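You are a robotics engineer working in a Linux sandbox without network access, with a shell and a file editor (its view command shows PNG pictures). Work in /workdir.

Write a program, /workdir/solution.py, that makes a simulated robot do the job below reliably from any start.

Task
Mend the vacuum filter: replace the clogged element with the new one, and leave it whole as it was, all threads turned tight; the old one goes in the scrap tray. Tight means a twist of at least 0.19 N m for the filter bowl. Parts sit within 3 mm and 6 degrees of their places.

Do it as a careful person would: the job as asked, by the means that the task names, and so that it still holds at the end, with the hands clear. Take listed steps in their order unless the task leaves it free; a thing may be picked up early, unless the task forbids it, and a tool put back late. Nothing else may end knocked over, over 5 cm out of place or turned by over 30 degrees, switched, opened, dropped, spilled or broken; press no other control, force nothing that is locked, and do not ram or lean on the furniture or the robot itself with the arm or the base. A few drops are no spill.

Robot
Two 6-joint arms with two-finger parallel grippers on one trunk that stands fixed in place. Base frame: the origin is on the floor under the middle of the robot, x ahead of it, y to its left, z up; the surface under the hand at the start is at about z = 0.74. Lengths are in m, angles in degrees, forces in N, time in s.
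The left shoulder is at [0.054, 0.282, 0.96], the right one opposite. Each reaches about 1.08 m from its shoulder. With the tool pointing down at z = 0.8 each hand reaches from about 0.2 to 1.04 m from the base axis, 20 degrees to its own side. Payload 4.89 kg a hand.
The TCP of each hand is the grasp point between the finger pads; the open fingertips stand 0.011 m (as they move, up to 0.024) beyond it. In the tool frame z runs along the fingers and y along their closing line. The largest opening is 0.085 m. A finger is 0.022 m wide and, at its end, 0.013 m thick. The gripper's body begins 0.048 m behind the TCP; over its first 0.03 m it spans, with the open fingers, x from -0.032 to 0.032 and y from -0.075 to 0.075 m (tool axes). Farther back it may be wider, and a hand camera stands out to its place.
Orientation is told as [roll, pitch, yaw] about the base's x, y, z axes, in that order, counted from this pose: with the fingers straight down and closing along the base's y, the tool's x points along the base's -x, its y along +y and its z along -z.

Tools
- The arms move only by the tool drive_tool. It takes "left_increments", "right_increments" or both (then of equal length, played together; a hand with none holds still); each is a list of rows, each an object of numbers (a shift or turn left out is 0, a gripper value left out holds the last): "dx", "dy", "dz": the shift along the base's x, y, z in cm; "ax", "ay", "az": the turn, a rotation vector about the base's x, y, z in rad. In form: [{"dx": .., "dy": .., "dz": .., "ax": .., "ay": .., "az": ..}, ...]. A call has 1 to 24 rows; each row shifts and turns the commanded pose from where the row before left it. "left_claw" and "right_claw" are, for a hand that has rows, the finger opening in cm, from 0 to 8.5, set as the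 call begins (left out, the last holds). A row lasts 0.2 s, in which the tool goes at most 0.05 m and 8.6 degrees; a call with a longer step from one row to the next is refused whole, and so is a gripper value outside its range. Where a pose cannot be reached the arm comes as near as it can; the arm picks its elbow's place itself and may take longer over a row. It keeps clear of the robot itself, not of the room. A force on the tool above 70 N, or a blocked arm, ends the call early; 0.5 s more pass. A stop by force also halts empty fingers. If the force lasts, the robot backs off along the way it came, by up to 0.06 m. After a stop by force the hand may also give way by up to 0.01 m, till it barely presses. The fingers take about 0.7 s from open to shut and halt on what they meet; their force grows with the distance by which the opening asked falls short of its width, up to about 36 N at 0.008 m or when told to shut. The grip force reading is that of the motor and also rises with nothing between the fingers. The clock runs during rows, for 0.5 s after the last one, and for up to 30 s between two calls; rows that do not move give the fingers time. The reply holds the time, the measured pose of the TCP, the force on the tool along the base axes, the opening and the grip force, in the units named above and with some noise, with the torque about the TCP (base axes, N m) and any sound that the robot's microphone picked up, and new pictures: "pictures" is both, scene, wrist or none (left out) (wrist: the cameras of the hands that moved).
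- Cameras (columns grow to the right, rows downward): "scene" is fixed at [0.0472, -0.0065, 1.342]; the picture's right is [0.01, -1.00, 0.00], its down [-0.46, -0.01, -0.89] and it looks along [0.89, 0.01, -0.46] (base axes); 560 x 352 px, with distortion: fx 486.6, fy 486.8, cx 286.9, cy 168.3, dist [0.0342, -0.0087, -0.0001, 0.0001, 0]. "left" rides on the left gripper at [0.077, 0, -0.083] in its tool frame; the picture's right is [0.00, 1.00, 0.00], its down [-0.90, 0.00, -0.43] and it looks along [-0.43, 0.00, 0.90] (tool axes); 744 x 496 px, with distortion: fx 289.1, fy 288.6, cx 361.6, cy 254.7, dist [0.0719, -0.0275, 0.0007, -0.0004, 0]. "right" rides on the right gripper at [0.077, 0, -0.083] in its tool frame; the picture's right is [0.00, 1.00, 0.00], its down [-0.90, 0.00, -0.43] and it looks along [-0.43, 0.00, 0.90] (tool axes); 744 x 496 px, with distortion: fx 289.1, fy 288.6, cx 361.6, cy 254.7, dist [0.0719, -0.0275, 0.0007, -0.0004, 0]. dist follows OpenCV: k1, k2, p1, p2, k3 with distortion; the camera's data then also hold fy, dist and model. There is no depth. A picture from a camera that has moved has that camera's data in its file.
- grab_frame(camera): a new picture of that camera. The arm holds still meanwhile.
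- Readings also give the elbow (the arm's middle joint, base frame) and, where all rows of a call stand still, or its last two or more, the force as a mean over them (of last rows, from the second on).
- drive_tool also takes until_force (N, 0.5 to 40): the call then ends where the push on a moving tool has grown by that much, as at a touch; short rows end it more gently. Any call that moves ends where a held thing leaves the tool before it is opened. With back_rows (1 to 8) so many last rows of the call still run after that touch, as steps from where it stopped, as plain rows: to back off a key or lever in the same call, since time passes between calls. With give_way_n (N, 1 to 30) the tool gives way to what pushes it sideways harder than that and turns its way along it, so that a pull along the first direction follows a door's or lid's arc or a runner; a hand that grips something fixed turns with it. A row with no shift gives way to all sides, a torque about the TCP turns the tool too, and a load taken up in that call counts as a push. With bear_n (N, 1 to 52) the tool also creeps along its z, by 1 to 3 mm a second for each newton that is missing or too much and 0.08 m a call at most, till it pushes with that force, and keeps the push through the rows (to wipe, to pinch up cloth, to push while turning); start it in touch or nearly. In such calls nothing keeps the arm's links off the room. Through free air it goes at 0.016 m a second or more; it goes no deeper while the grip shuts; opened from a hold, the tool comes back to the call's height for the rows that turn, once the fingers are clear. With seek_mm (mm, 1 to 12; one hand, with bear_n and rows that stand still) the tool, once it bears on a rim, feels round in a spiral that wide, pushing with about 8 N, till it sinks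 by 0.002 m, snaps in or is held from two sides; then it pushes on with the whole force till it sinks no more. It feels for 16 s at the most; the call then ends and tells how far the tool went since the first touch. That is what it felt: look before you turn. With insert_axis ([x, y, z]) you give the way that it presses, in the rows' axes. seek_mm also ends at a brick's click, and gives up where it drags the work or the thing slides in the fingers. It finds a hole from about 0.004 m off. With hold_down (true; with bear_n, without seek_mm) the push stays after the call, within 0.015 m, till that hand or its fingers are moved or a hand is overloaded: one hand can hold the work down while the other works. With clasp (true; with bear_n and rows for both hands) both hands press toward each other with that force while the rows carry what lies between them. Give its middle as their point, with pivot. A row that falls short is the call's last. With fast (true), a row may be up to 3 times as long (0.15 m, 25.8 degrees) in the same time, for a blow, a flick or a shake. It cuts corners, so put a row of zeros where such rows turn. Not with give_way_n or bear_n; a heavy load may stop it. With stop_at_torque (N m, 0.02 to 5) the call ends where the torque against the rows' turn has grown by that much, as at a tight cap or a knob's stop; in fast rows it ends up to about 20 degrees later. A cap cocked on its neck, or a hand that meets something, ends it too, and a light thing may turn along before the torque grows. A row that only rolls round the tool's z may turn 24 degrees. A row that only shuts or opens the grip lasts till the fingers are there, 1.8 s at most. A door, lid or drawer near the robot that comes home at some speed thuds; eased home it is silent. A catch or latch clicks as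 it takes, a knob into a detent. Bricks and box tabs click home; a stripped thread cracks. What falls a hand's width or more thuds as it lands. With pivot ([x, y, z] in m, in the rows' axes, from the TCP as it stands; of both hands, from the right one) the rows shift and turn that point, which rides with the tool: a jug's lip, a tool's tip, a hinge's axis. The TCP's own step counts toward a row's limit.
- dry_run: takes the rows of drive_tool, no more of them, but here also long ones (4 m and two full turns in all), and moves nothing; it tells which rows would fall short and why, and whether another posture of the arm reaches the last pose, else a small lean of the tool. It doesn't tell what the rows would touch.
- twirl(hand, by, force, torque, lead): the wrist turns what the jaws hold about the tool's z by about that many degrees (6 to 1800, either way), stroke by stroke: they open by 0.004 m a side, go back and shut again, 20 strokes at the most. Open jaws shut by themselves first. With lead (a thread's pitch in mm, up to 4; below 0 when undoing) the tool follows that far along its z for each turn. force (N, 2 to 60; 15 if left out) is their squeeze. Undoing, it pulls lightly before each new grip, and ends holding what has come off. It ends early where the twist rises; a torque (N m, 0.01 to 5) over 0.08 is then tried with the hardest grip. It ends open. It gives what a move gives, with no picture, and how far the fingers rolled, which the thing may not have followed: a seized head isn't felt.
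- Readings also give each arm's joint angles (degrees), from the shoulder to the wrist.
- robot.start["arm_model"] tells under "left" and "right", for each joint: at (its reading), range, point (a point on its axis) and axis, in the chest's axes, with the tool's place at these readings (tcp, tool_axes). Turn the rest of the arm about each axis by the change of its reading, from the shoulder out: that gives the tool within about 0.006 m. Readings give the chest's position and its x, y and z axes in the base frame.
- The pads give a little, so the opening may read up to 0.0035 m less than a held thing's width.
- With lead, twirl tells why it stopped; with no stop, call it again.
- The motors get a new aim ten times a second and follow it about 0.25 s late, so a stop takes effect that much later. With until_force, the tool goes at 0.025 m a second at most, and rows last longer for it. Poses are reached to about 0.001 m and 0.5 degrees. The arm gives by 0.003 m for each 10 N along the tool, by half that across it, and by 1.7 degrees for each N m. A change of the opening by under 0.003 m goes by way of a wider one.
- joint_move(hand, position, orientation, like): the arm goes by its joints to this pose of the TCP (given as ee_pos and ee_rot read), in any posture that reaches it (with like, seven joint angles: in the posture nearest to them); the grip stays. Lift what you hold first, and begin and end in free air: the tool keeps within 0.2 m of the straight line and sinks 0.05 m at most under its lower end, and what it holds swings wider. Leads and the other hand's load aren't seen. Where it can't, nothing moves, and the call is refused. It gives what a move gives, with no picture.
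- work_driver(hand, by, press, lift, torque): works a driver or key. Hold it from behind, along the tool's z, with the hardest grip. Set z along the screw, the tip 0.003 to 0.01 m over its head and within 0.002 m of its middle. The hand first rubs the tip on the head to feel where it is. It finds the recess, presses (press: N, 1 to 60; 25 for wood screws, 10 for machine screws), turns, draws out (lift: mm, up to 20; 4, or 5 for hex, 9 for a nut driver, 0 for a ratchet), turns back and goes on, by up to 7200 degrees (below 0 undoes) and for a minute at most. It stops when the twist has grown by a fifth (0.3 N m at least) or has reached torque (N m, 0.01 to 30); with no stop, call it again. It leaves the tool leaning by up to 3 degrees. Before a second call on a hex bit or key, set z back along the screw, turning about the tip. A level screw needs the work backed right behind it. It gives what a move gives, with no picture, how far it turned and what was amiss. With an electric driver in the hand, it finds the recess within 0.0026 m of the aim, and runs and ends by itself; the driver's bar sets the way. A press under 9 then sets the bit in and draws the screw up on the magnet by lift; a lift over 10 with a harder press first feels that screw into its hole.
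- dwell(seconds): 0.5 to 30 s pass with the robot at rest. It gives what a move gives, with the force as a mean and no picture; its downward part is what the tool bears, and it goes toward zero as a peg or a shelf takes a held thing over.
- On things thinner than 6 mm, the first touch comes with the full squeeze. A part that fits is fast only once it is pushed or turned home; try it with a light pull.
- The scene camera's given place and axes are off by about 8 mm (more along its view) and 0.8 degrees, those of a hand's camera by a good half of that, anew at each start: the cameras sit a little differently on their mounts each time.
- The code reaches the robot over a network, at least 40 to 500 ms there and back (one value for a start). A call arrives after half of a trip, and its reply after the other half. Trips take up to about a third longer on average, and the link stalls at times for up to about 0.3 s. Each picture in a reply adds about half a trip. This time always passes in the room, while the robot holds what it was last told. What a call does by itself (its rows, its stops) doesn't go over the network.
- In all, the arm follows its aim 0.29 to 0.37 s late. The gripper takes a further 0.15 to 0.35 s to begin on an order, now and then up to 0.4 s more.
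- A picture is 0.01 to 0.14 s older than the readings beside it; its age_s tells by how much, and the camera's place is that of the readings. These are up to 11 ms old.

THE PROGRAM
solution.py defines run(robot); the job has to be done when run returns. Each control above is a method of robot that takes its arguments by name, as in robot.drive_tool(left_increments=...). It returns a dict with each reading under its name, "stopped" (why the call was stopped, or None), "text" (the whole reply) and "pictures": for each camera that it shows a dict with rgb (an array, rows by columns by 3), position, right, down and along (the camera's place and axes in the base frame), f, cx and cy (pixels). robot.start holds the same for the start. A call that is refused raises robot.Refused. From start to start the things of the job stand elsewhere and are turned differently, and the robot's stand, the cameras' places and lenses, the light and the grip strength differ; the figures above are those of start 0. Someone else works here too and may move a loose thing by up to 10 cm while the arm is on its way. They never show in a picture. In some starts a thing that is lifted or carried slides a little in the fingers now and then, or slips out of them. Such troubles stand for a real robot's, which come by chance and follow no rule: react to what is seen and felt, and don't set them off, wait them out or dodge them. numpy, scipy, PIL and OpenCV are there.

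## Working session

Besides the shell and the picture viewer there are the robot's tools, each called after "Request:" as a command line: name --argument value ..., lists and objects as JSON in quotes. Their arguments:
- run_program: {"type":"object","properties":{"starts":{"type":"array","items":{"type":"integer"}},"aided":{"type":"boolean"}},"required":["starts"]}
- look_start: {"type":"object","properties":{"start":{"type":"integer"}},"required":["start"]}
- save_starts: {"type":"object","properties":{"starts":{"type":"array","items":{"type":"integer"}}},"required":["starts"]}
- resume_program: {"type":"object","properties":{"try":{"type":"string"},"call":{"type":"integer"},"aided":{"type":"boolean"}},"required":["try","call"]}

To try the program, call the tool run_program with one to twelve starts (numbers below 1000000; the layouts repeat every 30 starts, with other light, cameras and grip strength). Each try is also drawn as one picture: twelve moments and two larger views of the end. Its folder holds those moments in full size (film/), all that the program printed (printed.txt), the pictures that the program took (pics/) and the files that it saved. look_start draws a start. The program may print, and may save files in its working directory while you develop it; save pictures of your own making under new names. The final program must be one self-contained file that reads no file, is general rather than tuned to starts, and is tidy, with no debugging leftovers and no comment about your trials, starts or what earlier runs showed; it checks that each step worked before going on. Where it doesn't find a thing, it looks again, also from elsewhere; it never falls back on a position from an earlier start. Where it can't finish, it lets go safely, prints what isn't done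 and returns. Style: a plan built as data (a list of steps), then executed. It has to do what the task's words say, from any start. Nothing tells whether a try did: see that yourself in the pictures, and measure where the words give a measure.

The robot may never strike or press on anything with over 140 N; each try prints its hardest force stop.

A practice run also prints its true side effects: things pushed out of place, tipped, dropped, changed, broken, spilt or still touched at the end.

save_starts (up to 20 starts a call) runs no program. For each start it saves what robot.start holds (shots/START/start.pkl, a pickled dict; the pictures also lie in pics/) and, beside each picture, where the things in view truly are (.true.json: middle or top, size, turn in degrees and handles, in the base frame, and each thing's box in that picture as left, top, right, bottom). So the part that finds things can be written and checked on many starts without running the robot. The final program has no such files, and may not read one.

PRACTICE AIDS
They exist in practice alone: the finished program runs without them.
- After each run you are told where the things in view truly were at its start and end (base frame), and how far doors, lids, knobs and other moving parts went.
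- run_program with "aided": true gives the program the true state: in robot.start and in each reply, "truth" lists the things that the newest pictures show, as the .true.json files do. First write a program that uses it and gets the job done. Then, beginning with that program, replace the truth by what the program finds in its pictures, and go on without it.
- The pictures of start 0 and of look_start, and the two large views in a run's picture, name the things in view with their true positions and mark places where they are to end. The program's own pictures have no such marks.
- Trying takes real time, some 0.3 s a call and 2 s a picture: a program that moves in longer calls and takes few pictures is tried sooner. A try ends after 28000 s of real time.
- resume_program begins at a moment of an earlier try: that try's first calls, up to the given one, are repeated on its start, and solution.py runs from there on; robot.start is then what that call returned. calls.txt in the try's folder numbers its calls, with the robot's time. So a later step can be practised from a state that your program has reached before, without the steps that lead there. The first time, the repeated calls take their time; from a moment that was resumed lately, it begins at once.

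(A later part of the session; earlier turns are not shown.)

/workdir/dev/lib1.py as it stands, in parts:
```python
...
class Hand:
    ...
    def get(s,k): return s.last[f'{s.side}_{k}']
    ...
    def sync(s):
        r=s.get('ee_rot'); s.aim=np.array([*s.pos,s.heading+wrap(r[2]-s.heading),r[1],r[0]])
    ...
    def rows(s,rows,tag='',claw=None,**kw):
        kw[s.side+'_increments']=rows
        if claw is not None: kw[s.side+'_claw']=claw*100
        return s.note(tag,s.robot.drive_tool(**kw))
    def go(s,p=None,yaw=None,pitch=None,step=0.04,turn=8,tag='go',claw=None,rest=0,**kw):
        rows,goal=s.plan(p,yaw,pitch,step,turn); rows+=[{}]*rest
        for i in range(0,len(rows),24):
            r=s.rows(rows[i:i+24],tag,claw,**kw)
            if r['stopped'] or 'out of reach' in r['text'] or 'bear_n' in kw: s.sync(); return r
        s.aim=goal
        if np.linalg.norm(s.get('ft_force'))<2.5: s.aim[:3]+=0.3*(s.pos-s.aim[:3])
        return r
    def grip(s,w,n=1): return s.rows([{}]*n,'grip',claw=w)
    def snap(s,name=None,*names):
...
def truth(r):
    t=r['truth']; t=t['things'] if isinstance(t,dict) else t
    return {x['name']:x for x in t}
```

View /workdir/dev/w.png

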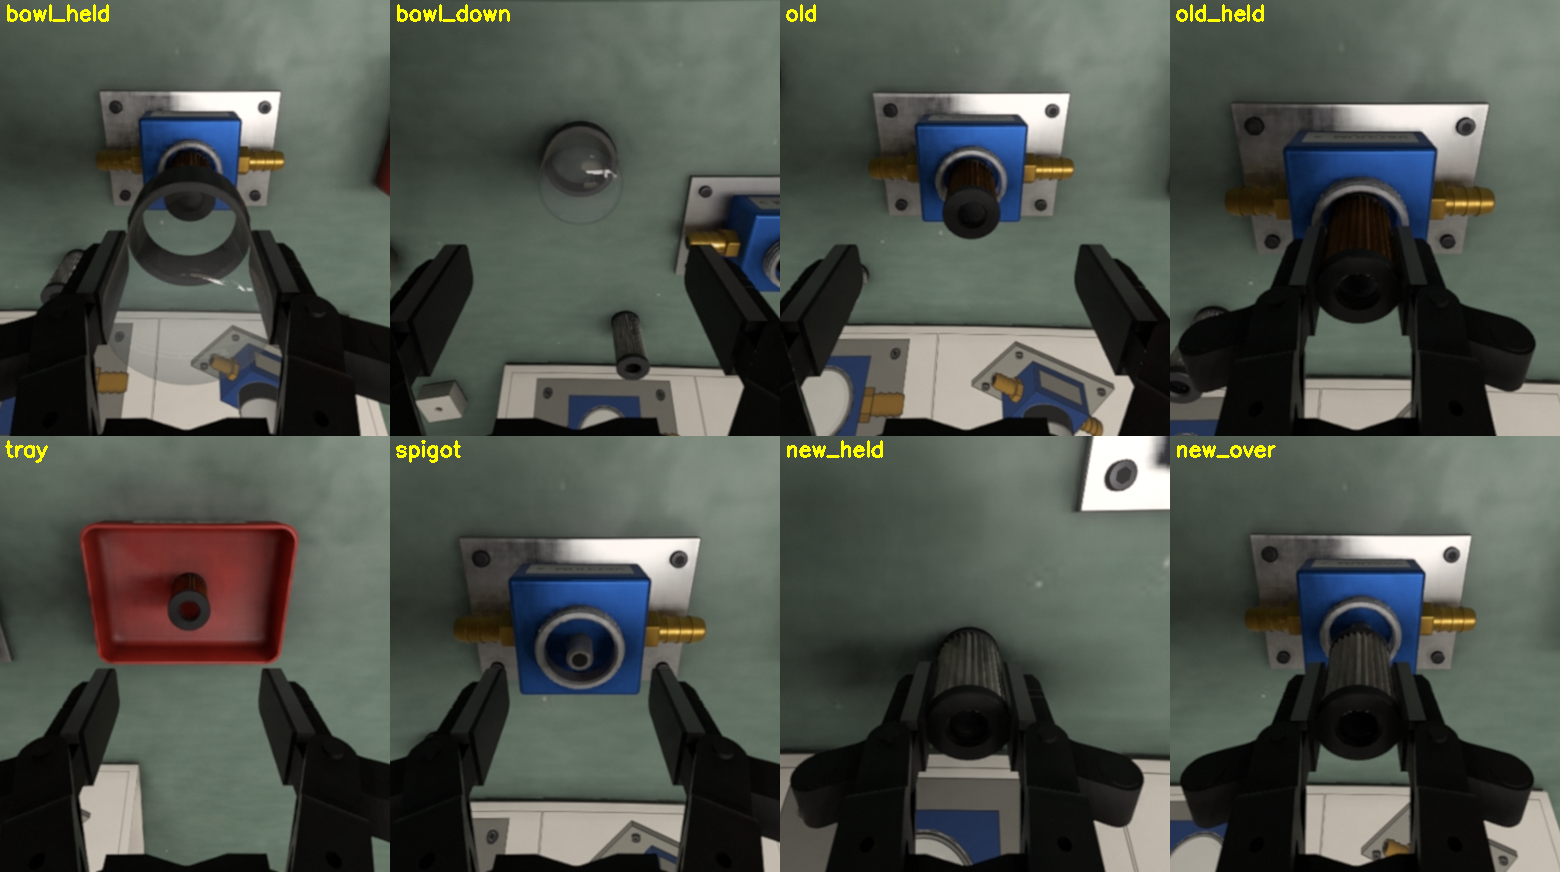

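```bash
cd /workdir; cat > dev/e5.py <<'E'
def run(robot):
    h=Hand(robot,'right')
    f=np.array([0.485,0.1,0]); s=np.array([0.419,-0.059,0])
    h.go(f+Z*0.828); h.grip(0.06); h.go(f+Z*0.9); h.go(s+Z*0.9,claw=0.085); h.go(s+Z*0.786); h.grip(0); h.go(s+Z*0.9); h.go(f+Z*0.9,120)
    h.go(f+Z*0.85); h.go(f+Z*0.825,until_force=5,tag='touch'); h.snap(None,'filter bowl')
    h.rows([{}]*5,'bear',bear_n=6); h.sync(); h.snap(None,'filter bowl')
    for i in range(10):
        r=h.go(yaw=-60,turn=10,tag='screw',bear_n=6,stop_at_torque=0.15); h.snap(None,'filter bowl')
        if r['stopped']: break
        h.grip(0.07); h.go(yaw=120,turn=22); h.grip(0,3)
    h.rows([{}]*3,'still')
    for i in range(25):
        h.go(yaw=h.aim[3]-2,tag='tight',rest=1)
        if i%4==3: h.snap(None,'filter bowl')
E
cat dev/lib1.py dev/e5.py > solution.py
```

```text
(no output)
```

Request:
resume_program --try "006_start2" --call 93 --aided true

```text
start 2: the program ran to its end; ended at 302 s after 72 calls; force stops 0; side effects: vf bowl is still touched; picture: runs/007_start2/film.png
truly, at the start (base frame, m): new element middle [0.6, -0.012, 0.766], turned 106.0 degrees; filter bowl middle [0.485, 0.1, 0.817], turned -90.0 degrees; clogged element middle [0.485, 0.1, 0.808], turned -90.0 degrees; scrap top [0.465, 0.335, 0.744], turned -90.0 degrees; filter leaflet middle [0.762, 0.065, 0.873], turned -91.0 degrees; wet pulp pot middle [0.515, -0.24, 0.756], turned -103.0 degrees; white sensor block middle [0.715, -0.22, 0.749], turned 12.0 degrees; scrap tray middle [0.465, 0.335, 0.757], turned -90.0 degrees
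truly, at the end (base frame, m): new element middle [0.485, 0.1, 0.808], turned 106.0 degrees; filter bowl middle [0.485, 0.1, 0.817], turned -90.0 degrees; clogged element middle [0.465, 0.335, 0.77], turned -90.0 degrees; scrap top [0.465, 0.335, 0.744], turned -90.0 degrees; scrap tray middle [0.465, 0.335, 0.757], turned -90.0 degrees; filter leaflet middle [0.762, 0.065, 0.873], turned -91.0 degrees; white sensor block middle [0.715, -0.22, 0.749], turned 12.0 degrees
.1009, 0.8205] r=[0.1, 0.1, -61.0] F=[0.8, -0.2, 0.2] M=[-0.01, -0.02, 0.51] gap=0.0532 g=36.0
    TRUE filter bowl ([0.485, 0.1, 0.817], -90.0, 0, [0.782, 0.852])
[tight] t=277.3 p=[0.4845, 0.1011, 0.8207] r=[0.0, 0.2, -62.4] F=[0.7, 0.2, 0.9] M=[-0.01, 0.02, 0.98] gap=0.0532 g=35.3
[tight] t=278.7 p=[0.4845, 0.1012, 0.8207] r=[0.1, 0.3, -64.4] F=[0.3, 0.9, -0.6] M=[-0.03, 0.0, 0.91] gap=0.0532 g=36.0
[tight] t=280.1 p=[0.4849, 0.1004, 0.8207] r=[0.0, 0.1, -66.5] F=[1.0, -1.7, -0.3] M=[-0.03, 0.03, 0.85] gap=0.0532 g=35.7
[tight] t=281.6 p=[0.4846, 0.1011, 0.8207] r=[-0.1, 0.2, -68.9] F=[-0.1, 1.7, -0.3] M=[0.01, 0.01, 0.73] gap=0.0532 g=36.0
    TRUE filter bowl ([0.485, 0.1, 0.817], -90.0, 0, [0.782, 0.852])
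[tight] t=283.5 p=[0.4849, 0.1005, 0.8207] r=[0.0, 0.1, -70.8] F=[1.0, -1.5, -0.3] M=[-0.03, -0.03, 0.68] gap=0.0532 g=35.8
[tight] t=284.9 p=[0.4847, 0.1011, 0.8208] r=[0.0, 0.2, -73.0] F=[0.4, 1.6, -0.7] M=[0.01, 0.02, 0.6] gap=0.0532 g=35.5
[tight] t=286.3 p=[0.4848, 0.1004, 0.8212] r=[0.1, 0.1, -75.2] F=[0.4, -2.2, 1.2] M=[-0.05, -0.02, 0.48] gap=0.0529 g=35.2
[tight] t=287.8 p=[0.4852, 0.0986, 0.8227] r=[0.0, 0.0, -77.1] F=[0.6, -4.8, 0.8] M=[-0.04, 0.0, 0.76] gap=0.0526 g=33.5
    TRUE filter bowl ([0.485, 0.1, 0.817], -90.0, 0, [0.782, 0.852])
[tight] t=289.8 p=[0.4849, 0.1, 0.8207] r=[0.0, 0.0, -78.8] F=[1.2, -3.0, 0.0] M=[-0.01, 0.02, 0.8] gap=0.0526 g=33.9
[tight] t=291.2 p=[0.4848, 0.1005, 0.8206] r=[-0.1, -0.1, -80.1] F=[0.8, -0.5, 2.8] M=[0.04, -0.01, 1.05] gap=0.0526 g=33.6
[tight] t=292.6 p=[0.485, 0.0997, 0.8206] r=[0.1, -0.1, -82.2] F=[0.4, -2.9, 2.9] M=[-0.03, 0.01, 1.12] gap=0.0528 g=34.7
[tight] t=294.0 p=[0.486, 0.0996, 0.822] r=[0.0, -0.3, -84.6] F=[0.5, -4.5, 1.5] M=[-0.04, 0.01, 0.89] gap=0.053 g=35.4
    TRUE filter bowl ([0.485, 0.1, 0.817], -90.0, 0, [0.782, 0.852])
[tight] t=296.0 p=[0.4856, 0.0999, 0.8215] r=[0.1, 0.1, -86.7] F=[0.9, 1.8, -0.1] M=[0.02, 0.02, 0.85] gap=0.053 g=35.6
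[tight] t=297.4 p=[0.4856, 0.0998, 0.8215] r=[0.1, 0.1, -88.8] F=[0.1, -1.2, 0.4] M=[0.01, -0.01, 0.78] gap=0.053 g=37.1
[tight] t=298.8 p=[0.4856, 0.1001, 0.8215] r=[0.0, 0.1, -90.9] F=[0.4, 0.3, 1.1] M=[0.02, 0.0, 0.79] gap=0.053 g=35.8
[tight] t=300.4 p=[0.4856, 0.1001, 0.8215] r=[0.0, 0.1, -93.1] F=[2.9, -0.8, 0.3] M=[-0.02, 0.01, 0.69] gap=0.053 g=36.0
    TRUE filter bowl ([0.485, 0.1, 0.817], -90.0, 0, [0.782, 0.852])
[tight] t=302.3 p=[0.4858, 0.1014, 0.8217] r=[0.0, 0.2, -95.2] F=[3.2, 1.8, -0.6] M=[0.01, 0.01, 0.62] gap=0.053 g=35.5
```

```bash
cd /workdir; grep -v -e '^\[go\]' -e '^\[grip' runs/007_start2/printed.txt | cut -c1-300 | head -32
```

```text
[touch] t=191.4 p=[0.4857, 0.0993, 0.8303] r=[0.1, -0.1, 119.6] F=[-0.7, -0.8, 1.1] M=[-0.01, -0.01, 0.02] gap=0.0528 g=35.4
    TEXT: ["stopped in row 1 (right hand): the force on the tool changed by as much as was asked; the commanded pose now lies on the row's line, as far along as the tool got"]
    TRUE filter bowl ([0.485, 0.1, 0.826], -90.0, 0, [0.791, 0.861])
[bear] t=194.0 p=[0.4856, 0.0993, 0.8303] r=[0.1, -0.1, 119.6] F=[1.13, -2.49, 4.78] M=[0.02, 0.04, -0.01] gap=0.0528 g=35.4
    TRUE filter bowl ([0.485, 0.1, 0.826], -90.0, 0, [0.791, 0.861])
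[screw] t=199.1 p=[0.4844, 0.1017, 0.8285] r=[0.1, 0.1, -59.4] F=[-4.7, 1.9, 4.3] M=[-0.03, 0.02, 0.03] gap=0.0528 g=36.0
    TRUE filter bowl ([0.485, 0.1, 0.824], 91.0, 0, [0.79, 0.859])
[screw] t=211.8 p=[0.4842, 0.1007, 0.8267] r=[0.0, -0.1, -60.2] F=[-2.7, 0.0, 4.8] M=[-0.03, 0.04, 0.07] gap=0.0532 g=35.8
    TRUE filter bowl ([0.485, 0.1, 0.823], -89.0, 0, [0.788, 0.858])
[screw] t=224.2 p=[0.485, 0.1009, 0.8268] r=[0.0, -0.2, -59.9] F=[-2.9, 1.2, 4.4] M=[-0.04, 0.03, 0.05] gap=0.0531 g=35.8
    TRUE filter bowl ([0.485, 0.1, 0.821], 91.0, 0, [0.787, 0.856])
[screw] t=237.1 p=[0.4861, 0.1007, 0.8235] r=[0.0, -0.1, -60.2] F=[-2.6, 0.4, 5.0] M=[-0.05, 0.04, 0.05] gap=0.0531 g=35.1
    TRUE filter bowl ([0.485, 0.1, 0.82], -89.0, 0, [0.785, 0.855])
[screw] t=249.4 p=[0.4842, 0.1008, 0.8229] r=[0.0, 0.0, -60.0] F=[-2.7, -0.1, 6.9] M=[-0.05, 0.01, 0.08] gap=0.053 g=36.0
    TRUE filter bowl ([0.485, 0.1, 0.818], 91.0, 0, [0.784, 0.853])
[screw] t=261.3 p=[0.4845, 0.1008, 0.8206] r=[0.0, 0.1, -46.9] F=[0.3, 0.4, -0.6] M=[-0.02, 0.02, -0.23] gap=0.0532 g=35.7
    TEXT: ['stopped in row 18 (right hand): the torque grew by the amount asked; the commanded pose is now the measured one']
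    TRUE filter bowl ([0.485, 0.1, 0.817], -75.0, 0, [0.782, 0.852])
[still] t=263.5 p=[0.4844, 0.1008, 0.8206] r=[0.0, 0.0, -46.5] F=[-0.64, -0.04, 0.17] M=[0.01, -0.02, -0.21] gap=0.0532 g=35.1
[tight] t=264.9 p=[0.4844, 0.1008, 0.8206] r=[0.0, 0.2, -47.7] F=[0.2, 0.6, -0.5] M=[0.01, 0.0, 0.24] gap=0.0532 g=35.9
[tight] t=266.3 p=[0.4845, 0.1008, 0.8206] r=[0.1, 0.0, -50.0] F=[-0.1, 0.0, -0.7] M=[0.0, 0.0, 0.3] gap=0.0532 g=35.4
[tight] t=267.8 p=[0.4845, 0.1008, 0.8205] r=[0.0, 0.2, -51.7] F=[0.6, -0.4, -1.0] M=[-0.02, 0.03, 0.29] gap=0.0532 g=35.4
[tight] t=269.2 p=[0.4845, 0.1009, 0.8205] r=[0.1, 0.2, -53.6] F=[0.0, 0.3, 0.3] M=[0.0, 0.05, 0.32] gap=0.0532 g=35.2
    TRUE filter bowl ([0.485, 0.1, 0.817], -82.0, 0, [0.782, 0.852])
[tight] t=271.1 p=[0.4845, 0.1009, 0.8205] r=[-0.1, 0.1, -55.4] F=[0.0, -0.6, -0.4] M=[0.0, 0.03, 0.36] gap=0.0532 g=35.7
[tight] t=272.5 p=[0.4846, 0.1009, 0.8205] r=[0.0, 0.2, -57.4] F=[0.5, 0.0, -0.5] M=[-0.03, -0.01, 0.33] gap=0.0532 g=35.2
[tight] t=273.9 p=[0.4846, 0.1009, 0.8205] r=[0.1, 0.1, -59.4] F=[0.8, 0.1, -0.7] M=[0.01, -0.01, 0.35] gap=0.0532 g=35.3
[tight] t=275.3 p=[0.4846, 0.1009, 0.8205] r=[0.1, 0.1, -61.0] F=[0.8, -0.2, 0.2] M=[-0.01, -0.02, 0.51] gap=0.0532 g=36.0
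    TRUE filter bowl ([0.485, 0.1, 0.817], -90.0, 0, [0.782, 0.852])
[tight] t=277.3 p=[0.4845, 0.1011, 0.8207] r=[0.0, 0.2, -62.4] F=[0.7, 0.2, 0.9] M=[-0.01, 0.02, 0.98] gap=0.0532 g=35.3
[tight] t=278.7 p=[0.4845, 0.1012, 0.8207] r=[0.1, 0.3, -64.4] F=[0.3, 0.9, -0.6] M=[-0.03, 0.0, 0.91] gap=0.0532 g=36.0
[tight] t=280.1 p=[0.4849, 0.1004, 0.8207] r=[0.0, 0.1, -66.5] F=[1.0, -1.7, -0.3] M=[-0.03, 0.03, 0.85] gap=0.0532 g=35.7
```

```bash
cd /workdir; cat > dev/e6.py <<'E'
def run(robot):
    H={s:Hand(robot,s) for s in ('left','right')}
    T={}; cnt=[0]
    def see(h,name,*names):
        cnt[0]+=1
        r=h.snap(f'{cnt[0]:02d}_{name}_{h.side}'); t=truth(r); T.update(t)
        for n in names:
            x=t.get(n)
            print('   SEE',name,n,None if x is None else (x['centre'],'rel',np.round((np.array(x['centre'])-h.pos)*1000,1).tolist(),'yaw',x['yaw'],'tilt',x['tilt']),'gap',h.get('finger_gap'))
    def use(side):
        h=H[side]; h.last=robot.dwell(seconds=0.5); return h
    def park(h):
        h.go([*h.aim[:2],1.10],pitch=0); h.go([0.42,0.45 if h.side=='left' else -0.45,1.10],0,0)
    for h in H.values(): h.go([*h.aim[:2],1.12])
    for side,sg in (('left',1),('right',-1)):
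        h=H[side]
        h.go([0.72,sg*0.22,1.10],0,10); see(h,'survey'); h.go([0.42,sg*0.22,1.10],0,10); see(h,'survey'); park(h)
    c=lambda n,z: np.array([*T[n]['centre'][:2],z])
    f=c('clogged element',0); fy=T['clogged element']['yaw']+90
    h=H['right']
    h.go(f+Z*1.10,fy); h.go(f+Z*0.97); see(h,'cal')
    for y in (-80,80): h.go(f+Z*0.90,fy+y); see(h,'cal')
    h.go(f+Z*0.90,fy); see(h,'cal')
    h.go(yaw=fy-90); h.go(f+Z*0.828); z=0.828
    for i in range(9):
        h.grip(0,3); z+=0.0015
        h.go(f+Z*z,fy+90,turn=15,tag='undo')
        if i>=5:
            h.go(f+Z*(z+0.004),tag='pull',rest=3)
            if h.last['right_mean force'][2]>-3: break
            h.go(f+Z*z)
        h.grip(0.07); h.go(yaw=fy-90,turn=22)
    h.go(f+Z*0.885,step=0.02); see(h,'bowl_up','filter bowl')
    obst=[np.array(t['centre'][:2]) for n,t in T.items() if 'centre' in t and 'leaflet' not in n]
    u=np.array([np.cos(np.radians(fy)),np.sin(np.radians(fy))]); v=np.array([-u[1],u[0]])
    cand=[f[:2]+a*u+b*v for a in (-0.1,-0.05,0) for b in (-0.2,-0.16,-0.12)]
    s=np.array([*max(cand,key=lambda p:min(np.linalg.norm(p-o) for o in obst)),0])
    h.go(s+Z*0.885,fy); see(h,'bowl_carried','filter bowl')
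    h.go(s+Z*0.80); h.go(s+Z*0.77,until_force=3,tag='setdown'); h.grip(0.075); h.go(s+Z*0.9); see(h,'bowl_down','filter bowl')
    far=np.linalg.norm(c('scrap tray',0)[:2]-[0.06,-0.42])>0.88 if 'scrap tray' in T else True
    if far: park(h); h=H['left']; h.go(f+Z*1.1,fy)
    h.go(f+Z*0.88); see(h,'old','clogged element'); h.go(f+Z*0.826,claw=0.05); h.grip(0); h.go(f+Z*0.87,step=0.02); see(h,'old_up','clogged element')
    t=np.array([*T['scrap']['top'][:2],0])
    if far: t[:2]-=0.02*u+0.03*v
    h.go(t+Z*0.87); see(h,'old_carried','clogged element','scrap tray'); h.go(t+Z*0.805); h.go(t+Z*0.775,until_force=3,tag='tray'); h.grip(0.05); h.go(t+Z*0.87); see(h,'old_down','clogged element','scrap tray')
    if far: h.go(f+Z*0.95); park(h); h=H['right']; h.go(f+Z*1.1,fy)
    h.go(f+Z*0.9); see(h,'spigot','new element')
    for k in range(3):
        e=c('new element',0); h.go(e+Z*0.87); see(h,'new','new element')
        if np.linalg.norm(c('new element',0)-e)<0.003: break
    h.go(e+Z*0.784,claw=0.055); see(h,'new_around','new element'); h.grip(0); h.go(e+Z*0.865); see(h,'new_up','new element'); h.go(f+Z*0.865); see(h,'new_carried','new element')
    h.go(f+Z*0.815,until_force=10,tag='insert'); h.grip(0.05); h.go(f+Z*0.9); see(h,'new_in','new element','filter bowl')
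    for k in range(3):
        e=c('filter bowl',0); h.go(e+Z*0.88,claw=0.085); see(h,'bowl','filter bowl')
        if np.linalg.norm(c('filter bowl',0)-e)<0.003: break
    h.go(e+Z*0.786); see(h,'bowl_around','filter bowl'); h.grip(0); h.go(e+Z*0.89); see(h,'bowl_up2','filter bowl'); h.go(f+Z*0.89,fy+30); see(h,'bowl_carried2','filter bowl')
    h.go(f+Z*0.82,until_force=5,tag='touch'); h.grip(0.07); see(h,'bowl_on','filter bowl')
    for i in range(10):
        h.go(f+Z*0.83,yaw=fy+90,turn=22); h.grip(0,3)
        r=h.go(yaw=fy-90,turn=12,tag='screw',bear_n=5,stop_at_torque=0.15)
        if r['stopped']: break
        h.grip(0.07)
    for i in range(15):
        h.go(yaw=h.aim[3]-2,tag='tight',rest=1)
        if h.get('moment')[2]>0.32: break
    h.grip(0.085); h.go(f+Z*0.92); see(h,'end','filter bowl','new element'); park(h)
E
cat dev/lib1.py dev/e6.py > solution.py
```

```text
(no output)
```

Request:
run_program --starts '[0,1,3,4,5,6]' --aided true

```text
start 0: the program crashed; ended at 181 s after 105 calls; force stops 0; side effects: none; picture: runs/008_start0/film.png
truly, at the start (base frame, m): new element middle [0.878, -0.087, 0.766], turned 84.0 degrees; filter bowl middle [0.767, -0.06, 0.817], turned -135.0 degrees; clogged element middle [0.767, -0.06, 0.808], turned -135.0 degrees; scrap top [0.919, 0.12, 0.744], turned -135.0 degrees; wet pulp pot middle [0.548, -0.322, 0.756], turned -148.0 degrees; white sensor block middle [0.703, -0.449, 0.749], turned -33.0 degrees
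truly, at the end (base frame, m): new element middle [0.767, -0.06, 0.808], turned 89.0 degrees; filter bowl middle [0.767, -0.06, 0.826], turned 169.0 degrees; clogged element middle [0.885, 0.113, 0.77], turned -136.0 degrees; scrap top [0.919, 0.12, 0.744], turned -135.0 degrees; scrap tray middle [0.919, 0.12, 0.757], turned -135.0 degrees; filter leaflet middle [0.969, -0.262, 0.873], turned -143.0 degrees; wet pulp pot middle [0.548, -0.322, 0.756], turned -148.0 degrees; white sensor block middle [0.703, -0.449, 0.749], turned -33.0 degrees
28.0], 'yaw', 135.0, 'tilt', 0) gap 0.0499
[go] t=166.8 p=[0.5547, -0.136, 0.8828] r=[0.1, -0.4, -45.2] F=[-0.4, -0.4, -0.7] M=[0.02, -0.01, 0.02] gap=0.0851 g=0.1
   SEE bowl filter bowl ([0.555, -0.132, 0.775], 'rel', [0.3, 4.0, -107.8], 'yaw', 135.0, 'tilt', 0) gap 0.0851
[go] t=168.7 p=[0.5571, -0.131, 0.7889] r=[-0.1, -0.3, -45.3] F=[-0.1, -0.1, 0.0] M=[-0.02, 0.02, 0.0] gap=0.0851 g=0.1
   SEE bowl_around filter bowl ([0.555, -0.132, 0.775], 'rel', [-2.1, -1.0, -13.9], 'yaw', 135.0, 'tilt', 0) gap 0.0851
[grip] t=171.3 p=[0.5568, -0.131, 0.7892] r=[-0.1, -0.4, -45.4] F=[-0.1, -0.12, 0.06] M=[0.01, -0.02, 0.07] gap=0.053 g=34.8
[go] t=172.8 p=[0.5525, -0.1306, 0.8916] r=[-0.2, -0.3, -45.3] F=[-0.7, -0.1, -0.6] M=[-0.01, 0.01, 0.01] gap=0.053 g=35.8
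   SEE bowl_up2 filter bowl ([0.553, -0.131, 0.876], 'rel', [0.5, -0.4, -15.6], 'yaw', 136.0, 'tilt', 0) gap 0.053
[go] t=175.2 p=[0.7679, -0.0606, 0.8922] r=[-0.2, -0.5, -14.9] F=[-0.4, -0.1, -0.5] M=[-0.05, 0.01, 0.02] gap=0.053 g=35.0
   SEE bowl_carried2 filter bowl ([0.766, -0.061, 0.877], 'rel', [-1.9, -0.4, -15.2], 'yaw', 169.0, 'tilt', 0) gap 0.053
[touch] t=178.8 p=[0.7683, -0.0603, 0.8416] r=[-0.4, -0.6, -15.0] F=[0.9, -3.2, 0.6] M=[-0.05, 0.01, 0.02] gap=0.053 g=35.0
    TEXT: ["stopped in row 2 (right hand): the force on the tool changed by as much as was asked; the commanded pose now lies on the row's line, as far along as the tool got"]
[grip] t=180.5 p=[0.7687, -0.0593, 0.8412] r=[0.0, -0.5, -15.1] F=[0.24, -0.99, 0.46] M=[0.01, -0.03, 0.0] gap=0.07 g=0.0
   SEE bowl_on filter bowl ([0.767, -0.06, 0.826], 'rel', [-1.7, -0.7, -15.2], 'yaw', 169.0, 'tilt', 0) gap 0.07
Traceback (most recent call last):
  File "solution.py", line 120, in run
    h.go(f+Z*0.83,yaw=fy+90,turn=22); h.grip(0,3)
    ~~~~^^^^^^^^^^^^^^^^^^^^^^^^^^^^
  File "solution.py", line 43, in go
    r=s.rows(rows[i:i+24],tag,claw,**kw)
  File "solution.py", line 39, in rows
    return s.note(tag,s.robot.drive_tool(**kw))
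                      ~~~~~~~~~~~~~~~~~~^^^^^^
Refused: row 1 steps farther than a row can; nothing moved

start 1: the program crashed; ended at 160 s after 104 calls; force stops 0; side effects: none; picture: runs/008_start1/film.png
truly, at the start (base frame, m): new element middle [0.335, -0.189, 0.766], turned -168.0 degrees; filter bowl middle [0.385, 0.0, 0.817], turned -90.0 degrees; clogged element middle [0.385, 0.0, 0.808], turned -90.0 degrees; scrap top [0.365, 0.235, 0.744], turned -90.0 degrees; filter leaflet middle [0.575, 0.006, 0.873], turned -80.0 degrees; white sensor block middle [0.615, -0.32, 0.749], turned 12.0 degrees; wet pulp pot middle [0.415, -0.34, 0.756], turned -103.0 degrees; scrap tray middle [0.365, 0.235, 0.757], turned -90.0 degrees
truly, at the end (base frame, m): new element middle [0.385, 0.0, 0.808], turned -167.0 degrees; filter bowl middle [0.385, 0.0, 0.826], turned 25.0 degrees; clogged element middle [0.366, 0.234, 0.77], turned -90.0 degrees; scrap top [0.365, 0.235, 0.744], turned -90.0 degrees; filter leaflet middle [0.575, 0.006, 0.873], turned -80.0 degrees; scrap tray middle [0.365, 0.235, 0.757], turned -90.0 degrees; wet pulp pot middle [0.415, -0.34, 0.756], turned -103.0 degrees; white sensor block middle [0.615, -0.32, 0.749], turned 12.0 degrees
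.775], 'rel', [-98.5, -120.2, -124.6], 'yaw', -4.0, 'tilt', 0) gap 0.0504
[go] t=147.8 p=[0.287, -0.1199, 0.8791] r=[0.1, 0.0, 0.2] F=[-0.2, -0.8, 0.1] M=[-0.01, 0.02, 0.01] gap=0.085 g=0.0
   SEE bowl filter bowl ([0.286, -0.121, 0.775], 'rel', [-1.0, -1.1, -104.1], 'yaw', -4.0, 'tilt', 0) gap 0.085
[go] t=149.4 p=[0.2857, -0.1229, 0.7886] r=[-0.1, 0.2, 0.4] F=[0.0, 0.2, -0.4] M=[-0.02, 0.02, 0.01] gap=0.085 g=0.1
   SEE bowl_around filter bowl ([0.286, -0.121, 0.775], 'rel', [0.3, 1.9, -13.6], 'yaw', -4.0, 'tilt', 0) gap 0.085
[grip] t=151.8 p=[0.2861, -0.1229, 0.7885] r=[-0.1, 0.1, 0.4] F=[-0.09, -0.02, 0.24] M=[0.02, 0.02, -0.02] gap=0.053 g=26.3
[go] t=153.2 p=[0.285, -0.1211, 0.8904] r=[-0.1, 0.1, 0.3] F=[0.1, 0.2, 1.3] M=[0.02, -0.01, 0.0] gap=0.053 g=25.9
   SEE bowl_up2 filter bowl ([0.286, -0.122, 0.877], 'rel', [1.0, -0.9, -13.4], 'yaw', -4.0, 'tilt', 0) gap 0.053
[go] t=155.0 p=[0.3854, 0.0023, 0.8889] r=[0.1, 0.3, 29.6] F=[0.4, -0.4, -0.2] M=[0.01, -0.01, 0.0] gap=0.053 g=26.2
   SEE bowl_carried2 filter bowl ([0.386, 0.001, 0.876], 'rel', [0.6, -1.3, -12.9], 'yaw', 25.0, 'tilt', 0) gap 0.053
[touch] t=158.2 p=[0.3844, -0.0005, 0.8379] r=[0.0, 0.3, 29.6] F=[-1.2, -2.1, 1.2] M=[-0.06, -0.02, 0.05] gap=0.053 g=26.4
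    TEXT: ["stopped in row 2 (right hand): the force on the tool changed by as much as was asked; the commanded pose now lies on the row's line, as far along as the tool got"]
[grip] t=159.6 p=[0.3859, 0.0008, 0.8404] r=[0.0, 0.3, 29.6] F=[-0.42, -0.78, 0.39] M=[-0.01, -0.02, 0.01] gap=0.0705 g=0.0
   SEE bowl_on filter bowl ([0.385, 0.0, 0.826], 'rel', [-0.9, -0.8, -14.4], 'yaw', 25.0, 'tilt', 0) gap 0.0705
Traceback (most recent call last):
  File "solution.py", line 120, in run
    h.go(f+Z*0.83,yaw=fy+90,turn=22); h.grip(0,3)
    ~~~~^^^^^^^^^^^^^^^^^^^^^^^^^^^^
  File "solution.py", line 43, in go
    r=s.rows(rows[i:i+24],tag,claw,**kw)
  File "solution.py", line 39, in rows
    return s.note(tag,s.robot.drive_tool(**kw))
                      ~~~~~~~~~~~~~~~~~~^^^^^^
Refused: row 1 steps farther than a row can; nothing moved

start 3: the program crashed; ended at 176 s after 105 calls; force stops 0; side effects: none; picture: runs/008_start3/film.png
truly, at the start (base frame, m): new element middle [0.638, -0.107, 0.766], turned 88.0 degrees; filter bowl middle [0.767, -0.06, 0.817], turned -135.0 degrees; clogged element middle [0.767, -0.06, 0.808], turned -135.0 degrees; scrap top [0.919, 0.12, 0.744], turned -135.0 degrees; wet pulp pot middle [0.548, -0.322, 0.756], turned -148.0 degrees
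truly, at the end (base frame, m): new element middle [0.767, -0.06, 0.808], turned 90.0 degrees; filter bowl middle [0.767, -0.06, 0.826], turned 166.0 degrees; clogged element middle [0.884, 0.113, 0.77], turned -135.0 degrees; scrap top [0.919, 0.12, 0.744], turned -135.0 degrees; filter leaflet middle [0.925, -0.158, 0.873], turned -130.0 degrees; scrap tray middle [0.919, 0.12, 0.757], turned -135.0 degrees
 -143.9, -126.6], 'yaw', 136.0, 'tilt', 0) gap 0.0499
[go] t=162.8 p=[0.6251, -0.2028, 0.8807] r=[0.1, 0.0, -45.1] F=[0.9, -0.7, -0.7] M=[-0.01, 0.03, -0.02] gap=0.0851 g=0.1
   SEE bowl filter bowl ([0.626, -0.202, 0.775], 'rel', [0.9, 0.8, -105.7], 'yaw', 136.0, 'tilt', 0) gap 0.0851
[go] t=164.5 p=[0.6257, -0.2037, 0.7861] r=[-0.1, 0.0, -45.1] F=[0.2, -0.2, 0.3] M=[0.0, 0.01, -0.03] gap=0.0851 g=0.0
   SEE bowl_around filter bowl ([0.626, -0.202, 0.775], 'rel', [0.3, 1.7, -11.1], 'yaw', 136.0, 'tilt', 0) gap 0.0851
[grip] t=167.0 p=[0.6258, -0.2039, 0.7862] r=[0.0, 0.0, -45.1] F=[0.12, 0.08, 0.02] M=[-0.01, 0.0, 0.01] gap=0.053 g=38.4
[go] t=168.5 p=[0.6249, -0.2024, 0.89] r=[0.0, 0.0, -45.1] F=[-1.0, -0.2, -0.7] M=[-0.02, -0.02, -0.01] gap=0.053 g=38.4
   SEE bowl_up2 filter bowl ([0.625, -0.202, 0.878], 'rel', [0.1, 0.4, -12.0], 'yaw', 136.0, 'tilt', 0) gap 0.053
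[go] t=170.7 p=[0.7667, -0.059, 0.8909] r=[0.0, 0.0, -15.1] F=[0.2, -0.1, -0.3] M=[0.0, 0.03, -0.01] gap=0.053 g=38.4
   SEE bowl_carried2 filter bowl ([0.766, -0.058, 0.88], 'rel', [-0.7, 1.0, -10.9], 'yaw', 166.0, 'tilt', 0) gap 0.053
[touch] t=174.3 p=[0.7692, -0.0618, 0.8361] r=[0.0, -0.1, -15.1] F=[-0.2, 0.4, 0.4] M=[-0.02, -0.02, -0.02] gap=0.053 g=38.5
    TEXT: ["stopped in row 2 (right hand): the force on the tool changed by as much as was asked; the commanded pose now lies on the row's line, as far along as the tool got"]
[grip] t=175.7 p=[0.7678, -0.058, 0.837] r=[0.0, -0.1, -15.1] F=[-0.09, -0.62, 0.25] M=[0.02, -0.04, 0.02] gap=0.0705 g=0.0
   SEE bowl_on filter bowl ([0.767, -0.06, 0.826], 'rel', [-0.8, -2.0, -11.0], 'yaw', 166.0, 'tilt', 0) gap 0.0705
Traceback (most recent call last):
  File "solution.py", line 120, in run
    h.go(f+Z*0.83,yaw=fy+90,turn=22); h.grip(0,3)
    ~~~~^^^^^^^^^^^^^^^^^^^^^^^^^^^^
  File "solution.py", line 43, in go
    r=s.rows(rows[i:i+24],tag,claw,**kw)
  File "solution.py", line 39, in rows
    return s.note(tag,s.robot.drive_tool(**kw))
                      ~~~~~~~~~~~~~~~~~~^^^^^^
Refused: row 1 steps farther than a row can; nothing moved

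start 4: the program crashed; ended at 184 s after 104 calls; force stops 0; side effects: none; picture: runs/008_start4/film.png
truly, at the start (base frame, m): new element middle [0.285, -0.22, 0.766], turned 157.0 degrees; filter bowl middle [0.385, 0.0, 0.817], turned -90.0 degrees; clogged element middle [0.385, 0.0, 0.808], turned -90.0 degrees; scrap top [0.365, 0.235, 0.744], turned -90.0 degrees; white sensor block middle [0.615, -0.32, 0.749], turned 12.0 degrees; filter leaflet middle [0.567, -0.023, 0.873], turned -95.0 degrees; wet pulp pot middle [0.415, -0.34, 0.756], turned -103.0 degrees; paint brush middle [0.805, -0.42, 0.748], turned -110.0 degrees; scrap tray middle [0.365, 0.235, 0.757], turned -90.0 degrees
truly, at the end (base frame, m): new element middle [0.385, 0.0, 0.808], turned 157.0 degrees; filter bowl middle [0.385, 0.0, 0.826], turned 29.0 degrees; clogged element middle [0.364, 0.236, 0.77], turned -90.0 degrees; scrap top [0.365, 0.235, 0.744], turned -90.0 degrees; filter leaflet middle [0.567, -0.023, 0.873], turned -95.0 degrees; scrap tray middle [0.365, 0.235, 0.757], turned -90.0 degrees; wet pulp pot middle [0.415, -0.34, 0.756], turned -103.0 degrees
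, 0.775], 'rel', [-1.5, -118.1, -125.6], 'yaw', -1.0, 'tilt', 0) gap 0.0503
[go] t=168.6 p=[0.3834, -0.12, 0.8796] r=[0.2, -0.2, -0.1] F=[0.0, -0.2, 0.4] M=[0.02, -0.04, -0.04] gap=0.0852 g=0.0
   SEE bowl filter bowl ([0.384, -0.12, 0.775], 'rel', [0.6, 0.0, -104.6], 'yaw', -1.0, 'tilt', 0) gap 0.0852
[go] t=170.6 p=[0.384, -0.1197, 0.7845] r=[0.0, -0.1, 0.0] F=[-0.4, -0.2, 0.1] M=[0.0, 0.03, 0.0] gap=0.0852 g=0.2
   SEE bowl_around filter bowl ([0.384, -0.12, 0.775], 'rel', [0.0, -0.3, -9.5], 'yaw', -1.0, 'tilt', 0) gap 0.0852
[grip] t=173.5 p=[0.3843, -0.12, 0.7845] r=[0.0, -0.1, 0.0] F=[-0.16, 0.07, 0.13] M=[-0.01, 0.0, -0.01] gap=0.0536 g=33.3
[go] t=175.1 p=[0.3828, -0.1189, 0.8883] r=[0.0, -0.1, 0.0] F=[0.3, 0.2, -1.1] M=[-0.01, -0.03, -0.02] gap=0.0536 g=33.2
   SEE bowl_up2 filter bowl ([0.385, -0.118, 0.879], 'rel', [2.2, 0.9, -9.3], 'yaw', -1.0, 'tilt', 0) gap 0.0536
[go] t=177.3 p=[0.3847, 0.0005, 0.8905] r=[0.3, -0.1, 30.0] F=[0.4, 0.5, -1.7] M=[-0.02, -0.01, 0.01] gap=0.0536 g=33.0
   SEE bowl_carried2 filter bowl ([0.385, 0.001, 0.88], 'rel', [0.3, 0.5, -10.5], 'yaw', 29.0, 'tilt', 0) gap 0.0536
[touch] t=181.1 p=[0.3859, 0.0, 0.8363] r=[-0.1, 0.2, 30.0] F=[0.0, -0.2, -0.5] M=[-0.06, 0.02, -0.03] gap=0.0536 g=33.5
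    TEXT: ["stopped in row 2 (right hand): the force on the tool changed by as much as was asked; the commanded pose now lies on the row's line, as far along as the tool got"]
[grip] t=182.7 p=[0.3841, -0.0008, 0.8367] r=[-0.1, 0.2, 30.0] F=[-0.35, -0.03, 0.06] M=[-0.01, 0.0, 0.0] gap=0.0705 g=0.2
   SEE bowl_on filter bowl ([0.385, 0.0, 0.826], 'rel', [0.9, 0.8, -10.7], 'yaw', 29.0, 'tilt', 0) gap 0.0705
Traceback (most recent call last):
  File "solution.py", line 120, in run
    h.go(f+Z*0.83,yaw=fy+90,turn=22); h.grip(0,3)
    ~~~~^^^^^^^^^^^^^^^^^^^^^^^^^^^^
  File "solution.py", line 43, in go
    r=s.rows(rows[i:i+24],tag,claw,**kw)
  File "solution.py", line 39, in rows
    return s.note(tag,s.robot.drive_tool(**kw))
                      ~~~~~~~~~~~~~~~~~~^^^^^^
Refused: row 1 steps farther than a row can; nothing moved

start 5: the program crashed; ended at 159 s after 98 calls; force stops 0; side effects: none; picture: runs/008_start5/film.png
truly, at the start (base frame, m): new element middle [0.512, -0.146, 0.766], turned 146.0 degrees; filter bowl middle [0.385, -0.1, 0.817], turned -90.0 degrees; clogged element middle [0.385, -0.1, 0.808], turned -90.0 degrees; scrap top [0.365, 0.135, 0.744], turned -90.0 degrees; white sensor block middle [0.615, -0.42, 0.749], turned 12.0 degrees; filter leaflet middle [0.701, -0.101, 0.873], turned -97.0 degrees; wet pulp pot middle [0.415, -0.44, 0.756], turned -103.0 degrees; scrap tray middle [0.365, 0.135, 0.757], turned -90.0 degrees; paint brush middle [0.805, -0.52, 0.748], turned -110.0 degrees
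truly, at the end (base frame, m): new element middle [0.385, -0.1, 0.808], turned 143.0 degrees; filter bowl middle [0.285, -0.313, 0.775], turned -170.0 degrees; clogged element middle [0.367, 0.135, 0.77], turned -89.0 degrees; scrap top [0.365, 0.135, 0.744], turned -90.0 degrees; scrap tray middle [0.365, 0.135, 0.757], turned -90.0 degrees; filter leaflet middle [0.701, -0.101, 0.873], turned -97.0 degrees; white sensor block middle [0.615, -0.42, 0.749], turned 12.0 degrees
lt', 0) gap 0.0851
[go] t=147.0 p=[0.2838, -0.2994, 0.8308] r=[-0.6, 0.1, 0.0] F=[0.0, 0.8, 0.2] M=[-0.01, 0.02, 0.01] gap=0.0851 g=0.1
    TEXT: ["right hand out of reach, approached as far as the arm can: row 2 (row 2: the arm would meet the robot's body; short by 0.014 m and 0.0 degrees)"]
   SEE bowl_around filter bowl ([0.284, -0.3, 0.775], 'rel', [0.2, -0.6, -55.8], 'yaw', -172.0, 'tilt', 0) gap 0.0851
[grip] t=149.7 p=[0.2843, -0.2989, 0.8325] r=[-0.3, 0.1, 0.0] F=[-1.0, 1.24, 5.75] M=[0.13, 0.05, 0.05] gap=0.0 g=19.8
[go] t=150.9 p=[0.2842, -0.2996, 0.8445] r=[-0.3, 0.1, 0.0] F=[0.1, 0.0, -0.9] M=[0.02, 0.01, 0.01] gap=0.0 g=23.3
    TEXT: ['stopped in row 2 (right hand): the held thing left the tool; the commanded pose is now the measured one']
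   SEE bowl_up2 filter bowl ([0.285, -0.313, 0.775], 'rel', [0.8, -13.4, -69.5], 'yaw', -170.0, 'tilt', 0) gap 0.0
[go] t=153.4 p=[0.3859, -0.0983, 0.8902] r=[-0.3, 0.3, 30.0] F=[0.2, 0.1, -0.9] M=[0.0, -0.03, 0.0] gap=0.0 g=23.4
   SEE bowl_carried2 filter bowl ([0.285, -0.313, 0.775], 'rel', [-100.9, -214.7, -115.2], 'yaw', -170.0, 'tilt', 0) gap 0.0
[touch] t=156.3 p=[0.3852, -0.1003, 0.8574] r=[-0.1, 0.0, 30.0] F=[-0.2, -0.5, 0.8] M=[0.03, -0.01, 0.01] gap=0.0 g=22.8
    TEXT: ["stopped in row 2 (right hand): the force on the tool changed by as much as was asked; the commanded pose now lies on the row's line, as far along as the tool got"]
[grip] t=158.2 p=[0.3851, -0.1003, 0.8575] r=[-0.1, 0.0, 30.0] F=[0.15, 0.0, 0.16] M=[-0.02, 0.03, 0.0] gap=0.0707 g=0.1
   SEE bowl_on filter bowl ([0.285, -0.313, 0.775], 'rel', [-100.1, -212.7, -82.5], 'yaw', -170.0, 'tilt', 0) gap 0.0707
Traceback (most recent call last):
  File "solution.py", line 120, in run
    h.go(f+Z*0.83,yaw=fy+90,turn=22); h.grip(0,3)
    ~~~~^^^^^^^^^^^^^^^^^^^^^^^^^^^^
  File "solution.py", line 43, in go
    r=s.rows(rows[i:i+24],tag,claw,**kw)
  File "solution.py", line 39, in rows
    return s.note(tag,s.robot.drive_tool(**kw))
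                      ~~~~~~~~~~~~~~~~~~^^^^^^
Refused: row 1 steps farther than a row can; nothing moved

start 6: the program crashed; ended at 161 s after 98 calls; force stops 0; side effects: none; picture: runs/008_start6/film.png
truly, at the start (base frame, m): new element middle [0.397, 0.014, 0.766], turned -93.0 degrees; filter bowl middle [0.435, -0.1, 0.817], turned -90.0 degrees; clogged element middle [0.435, -0.1, 0.808], turned -90.0 degrees; scrap top [0.415, 0.135, 0.744], turned -90.0 degrees; white sensor block middle [0.665, -0.42, 0.749], turned 12.0 degrees; filter leaflet middle [0.681, -0.014, 0.873], turned -101.0 degrees; wet pulp pot middle [0.465, -0.44, 0.756], turned -103.0 degrees; scrap tray middle [0.415, 0.135, 0.757], turned -90.0 degrees; paint brush middle [0.855, -0.52, 0.748], turned -110.0 degrees
truly, at the end (base frame, m): new element middle [0.435, -0.1, 0.808], turned -93.0 degrees; filter bowl middle [0.435, -0.1, 0.826], turned -149.0 degrees; clogged element middle [0.415, 0.132, 0.77], turned -90.0 degrees; scrap top [0.415, 0.135, 0.744], turned -90.0 degrees; scrap tray middle [0.415, 0.135, 0.757], turned -90.0 degrees; filter leaflet middle [0.681, -0.014, 0.873], turned -101.0 degrees; white sensor block middle [0.665, -0.42, 0.749], turned 12.0 degrees
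 -122.3], 'yaw', -179.0, 'tilt', 0) gap 0.0506
[go] t=147.2 p=[0.3367, -0.2976, 0.876] r=[0.0, 0.0, -0.1] F=[-0.6, 0.2, 0.4] M=[0.03, -0.05, 0.0] gap=0.0851 g=0.1
   SEE bowl filter bowl ([0.334, -0.299, 0.775], 'rel', [-2.7, -1.4, -101.0], 'yaw', -179.0, 'tilt', 0) gap 0.0851
[go] t=149.0 p=[0.3333, -0.2967, 0.789] r=[-0.3, 0.3, -0.2] F=[0.7, 0.2, 0.3] M=[0.03, 0.0, 0.03] gap=0.0851 g=0.1
   SEE bowl_around filter bowl ([0.334, -0.299, 0.775], 'rel', [0.7, -2.3, -14.0], 'yaw', -179.0, 'tilt', 0) gap 0.0851
[grip] t=151.5 p=[0.3333, -0.2968, 0.7892] r=[-0.3, 0.1, -0.1] F=[-0.48, 0.04, 2.19] M=[0.03, -0.04, 0.01] gap=0.0531 g=42.9
[go] t=153.0 p=[0.3353, -0.2977, 0.8922] r=[-0.3, 0.2, -0.1] F=[0.5, -0.3, 0.0] M=[-0.02, 0.0, 0.01] gap=0.0531 g=42.9
   SEE bowl_up2 filter bowl ([0.336, -0.297, 0.878], 'rel', [0.7, 0.7, -14.2], 'yaw', -179.0, 'tilt', 0) gap 0.0531
[go] t=155.4 p=[0.4359, -0.1004, 0.8899] r=[-0.3, 0.0, 30.3] F=[0.6, -0.7, -0.5] M=[-0.03, -0.05, 0.01] gap=0.0531 g=43.0
   SEE bowl_carried2 filter bowl ([0.436, -0.101, 0.877], 'rel', [0.1, -0.6, -12.9], 'yaw', -149.0, 'tilt', 0) gap 0.0531
[touch] t=158.8 p=[0.4343, -0.0997, 0.8398] r=[-0.3, 0.0, 30.3] F=[-4.1, -1.8, -0.6] M=[0.03, -0.01, 0.07] gap=0.0531 g=43.2
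    TEXT: ["stopped in row 2 (right hand): the force on the tool changed by as much as was asked; the commanded pose now lies on the row's line, as far along as the tool got"]
[grip] t=160.7 p=[0.4343, -0.0997, 0.8398] r=[-0.3, 0.0, 30.3] F=[-0.11, -0.28, -0.09] M=[0.01, 0.01, -0.03] gap=0.0703 g=0.0
   SEE bowl_on filter bowl ([0.435, -0.1, 0.826], 'rel', [0.7, -0.3, -13.8], 'yaw', -149.0, 'tilt', 0) gap 0.0703
Traceback (most recent call last):
  File "solution.py", line 120, in run
    h.go(f+Z*0.83,yaw=fy+90,turn=22); h.grip(0,3)
    ~~~~^^^^^^^^^^^^^^^^^^^^^^^^^^^^
  File "solution.py", line 43, in go
    r=s.rows(rows[i:i+24],tag,claw,**kw)
  File "solution.py", line 39, in rows
    return s.note(tag,s.robot.drive_tool(**kw))
                      ~~~~~~~~~~~~~~~~~~^^^^^^
Refused: row 1 steps farther than a row can; nothing moved
```

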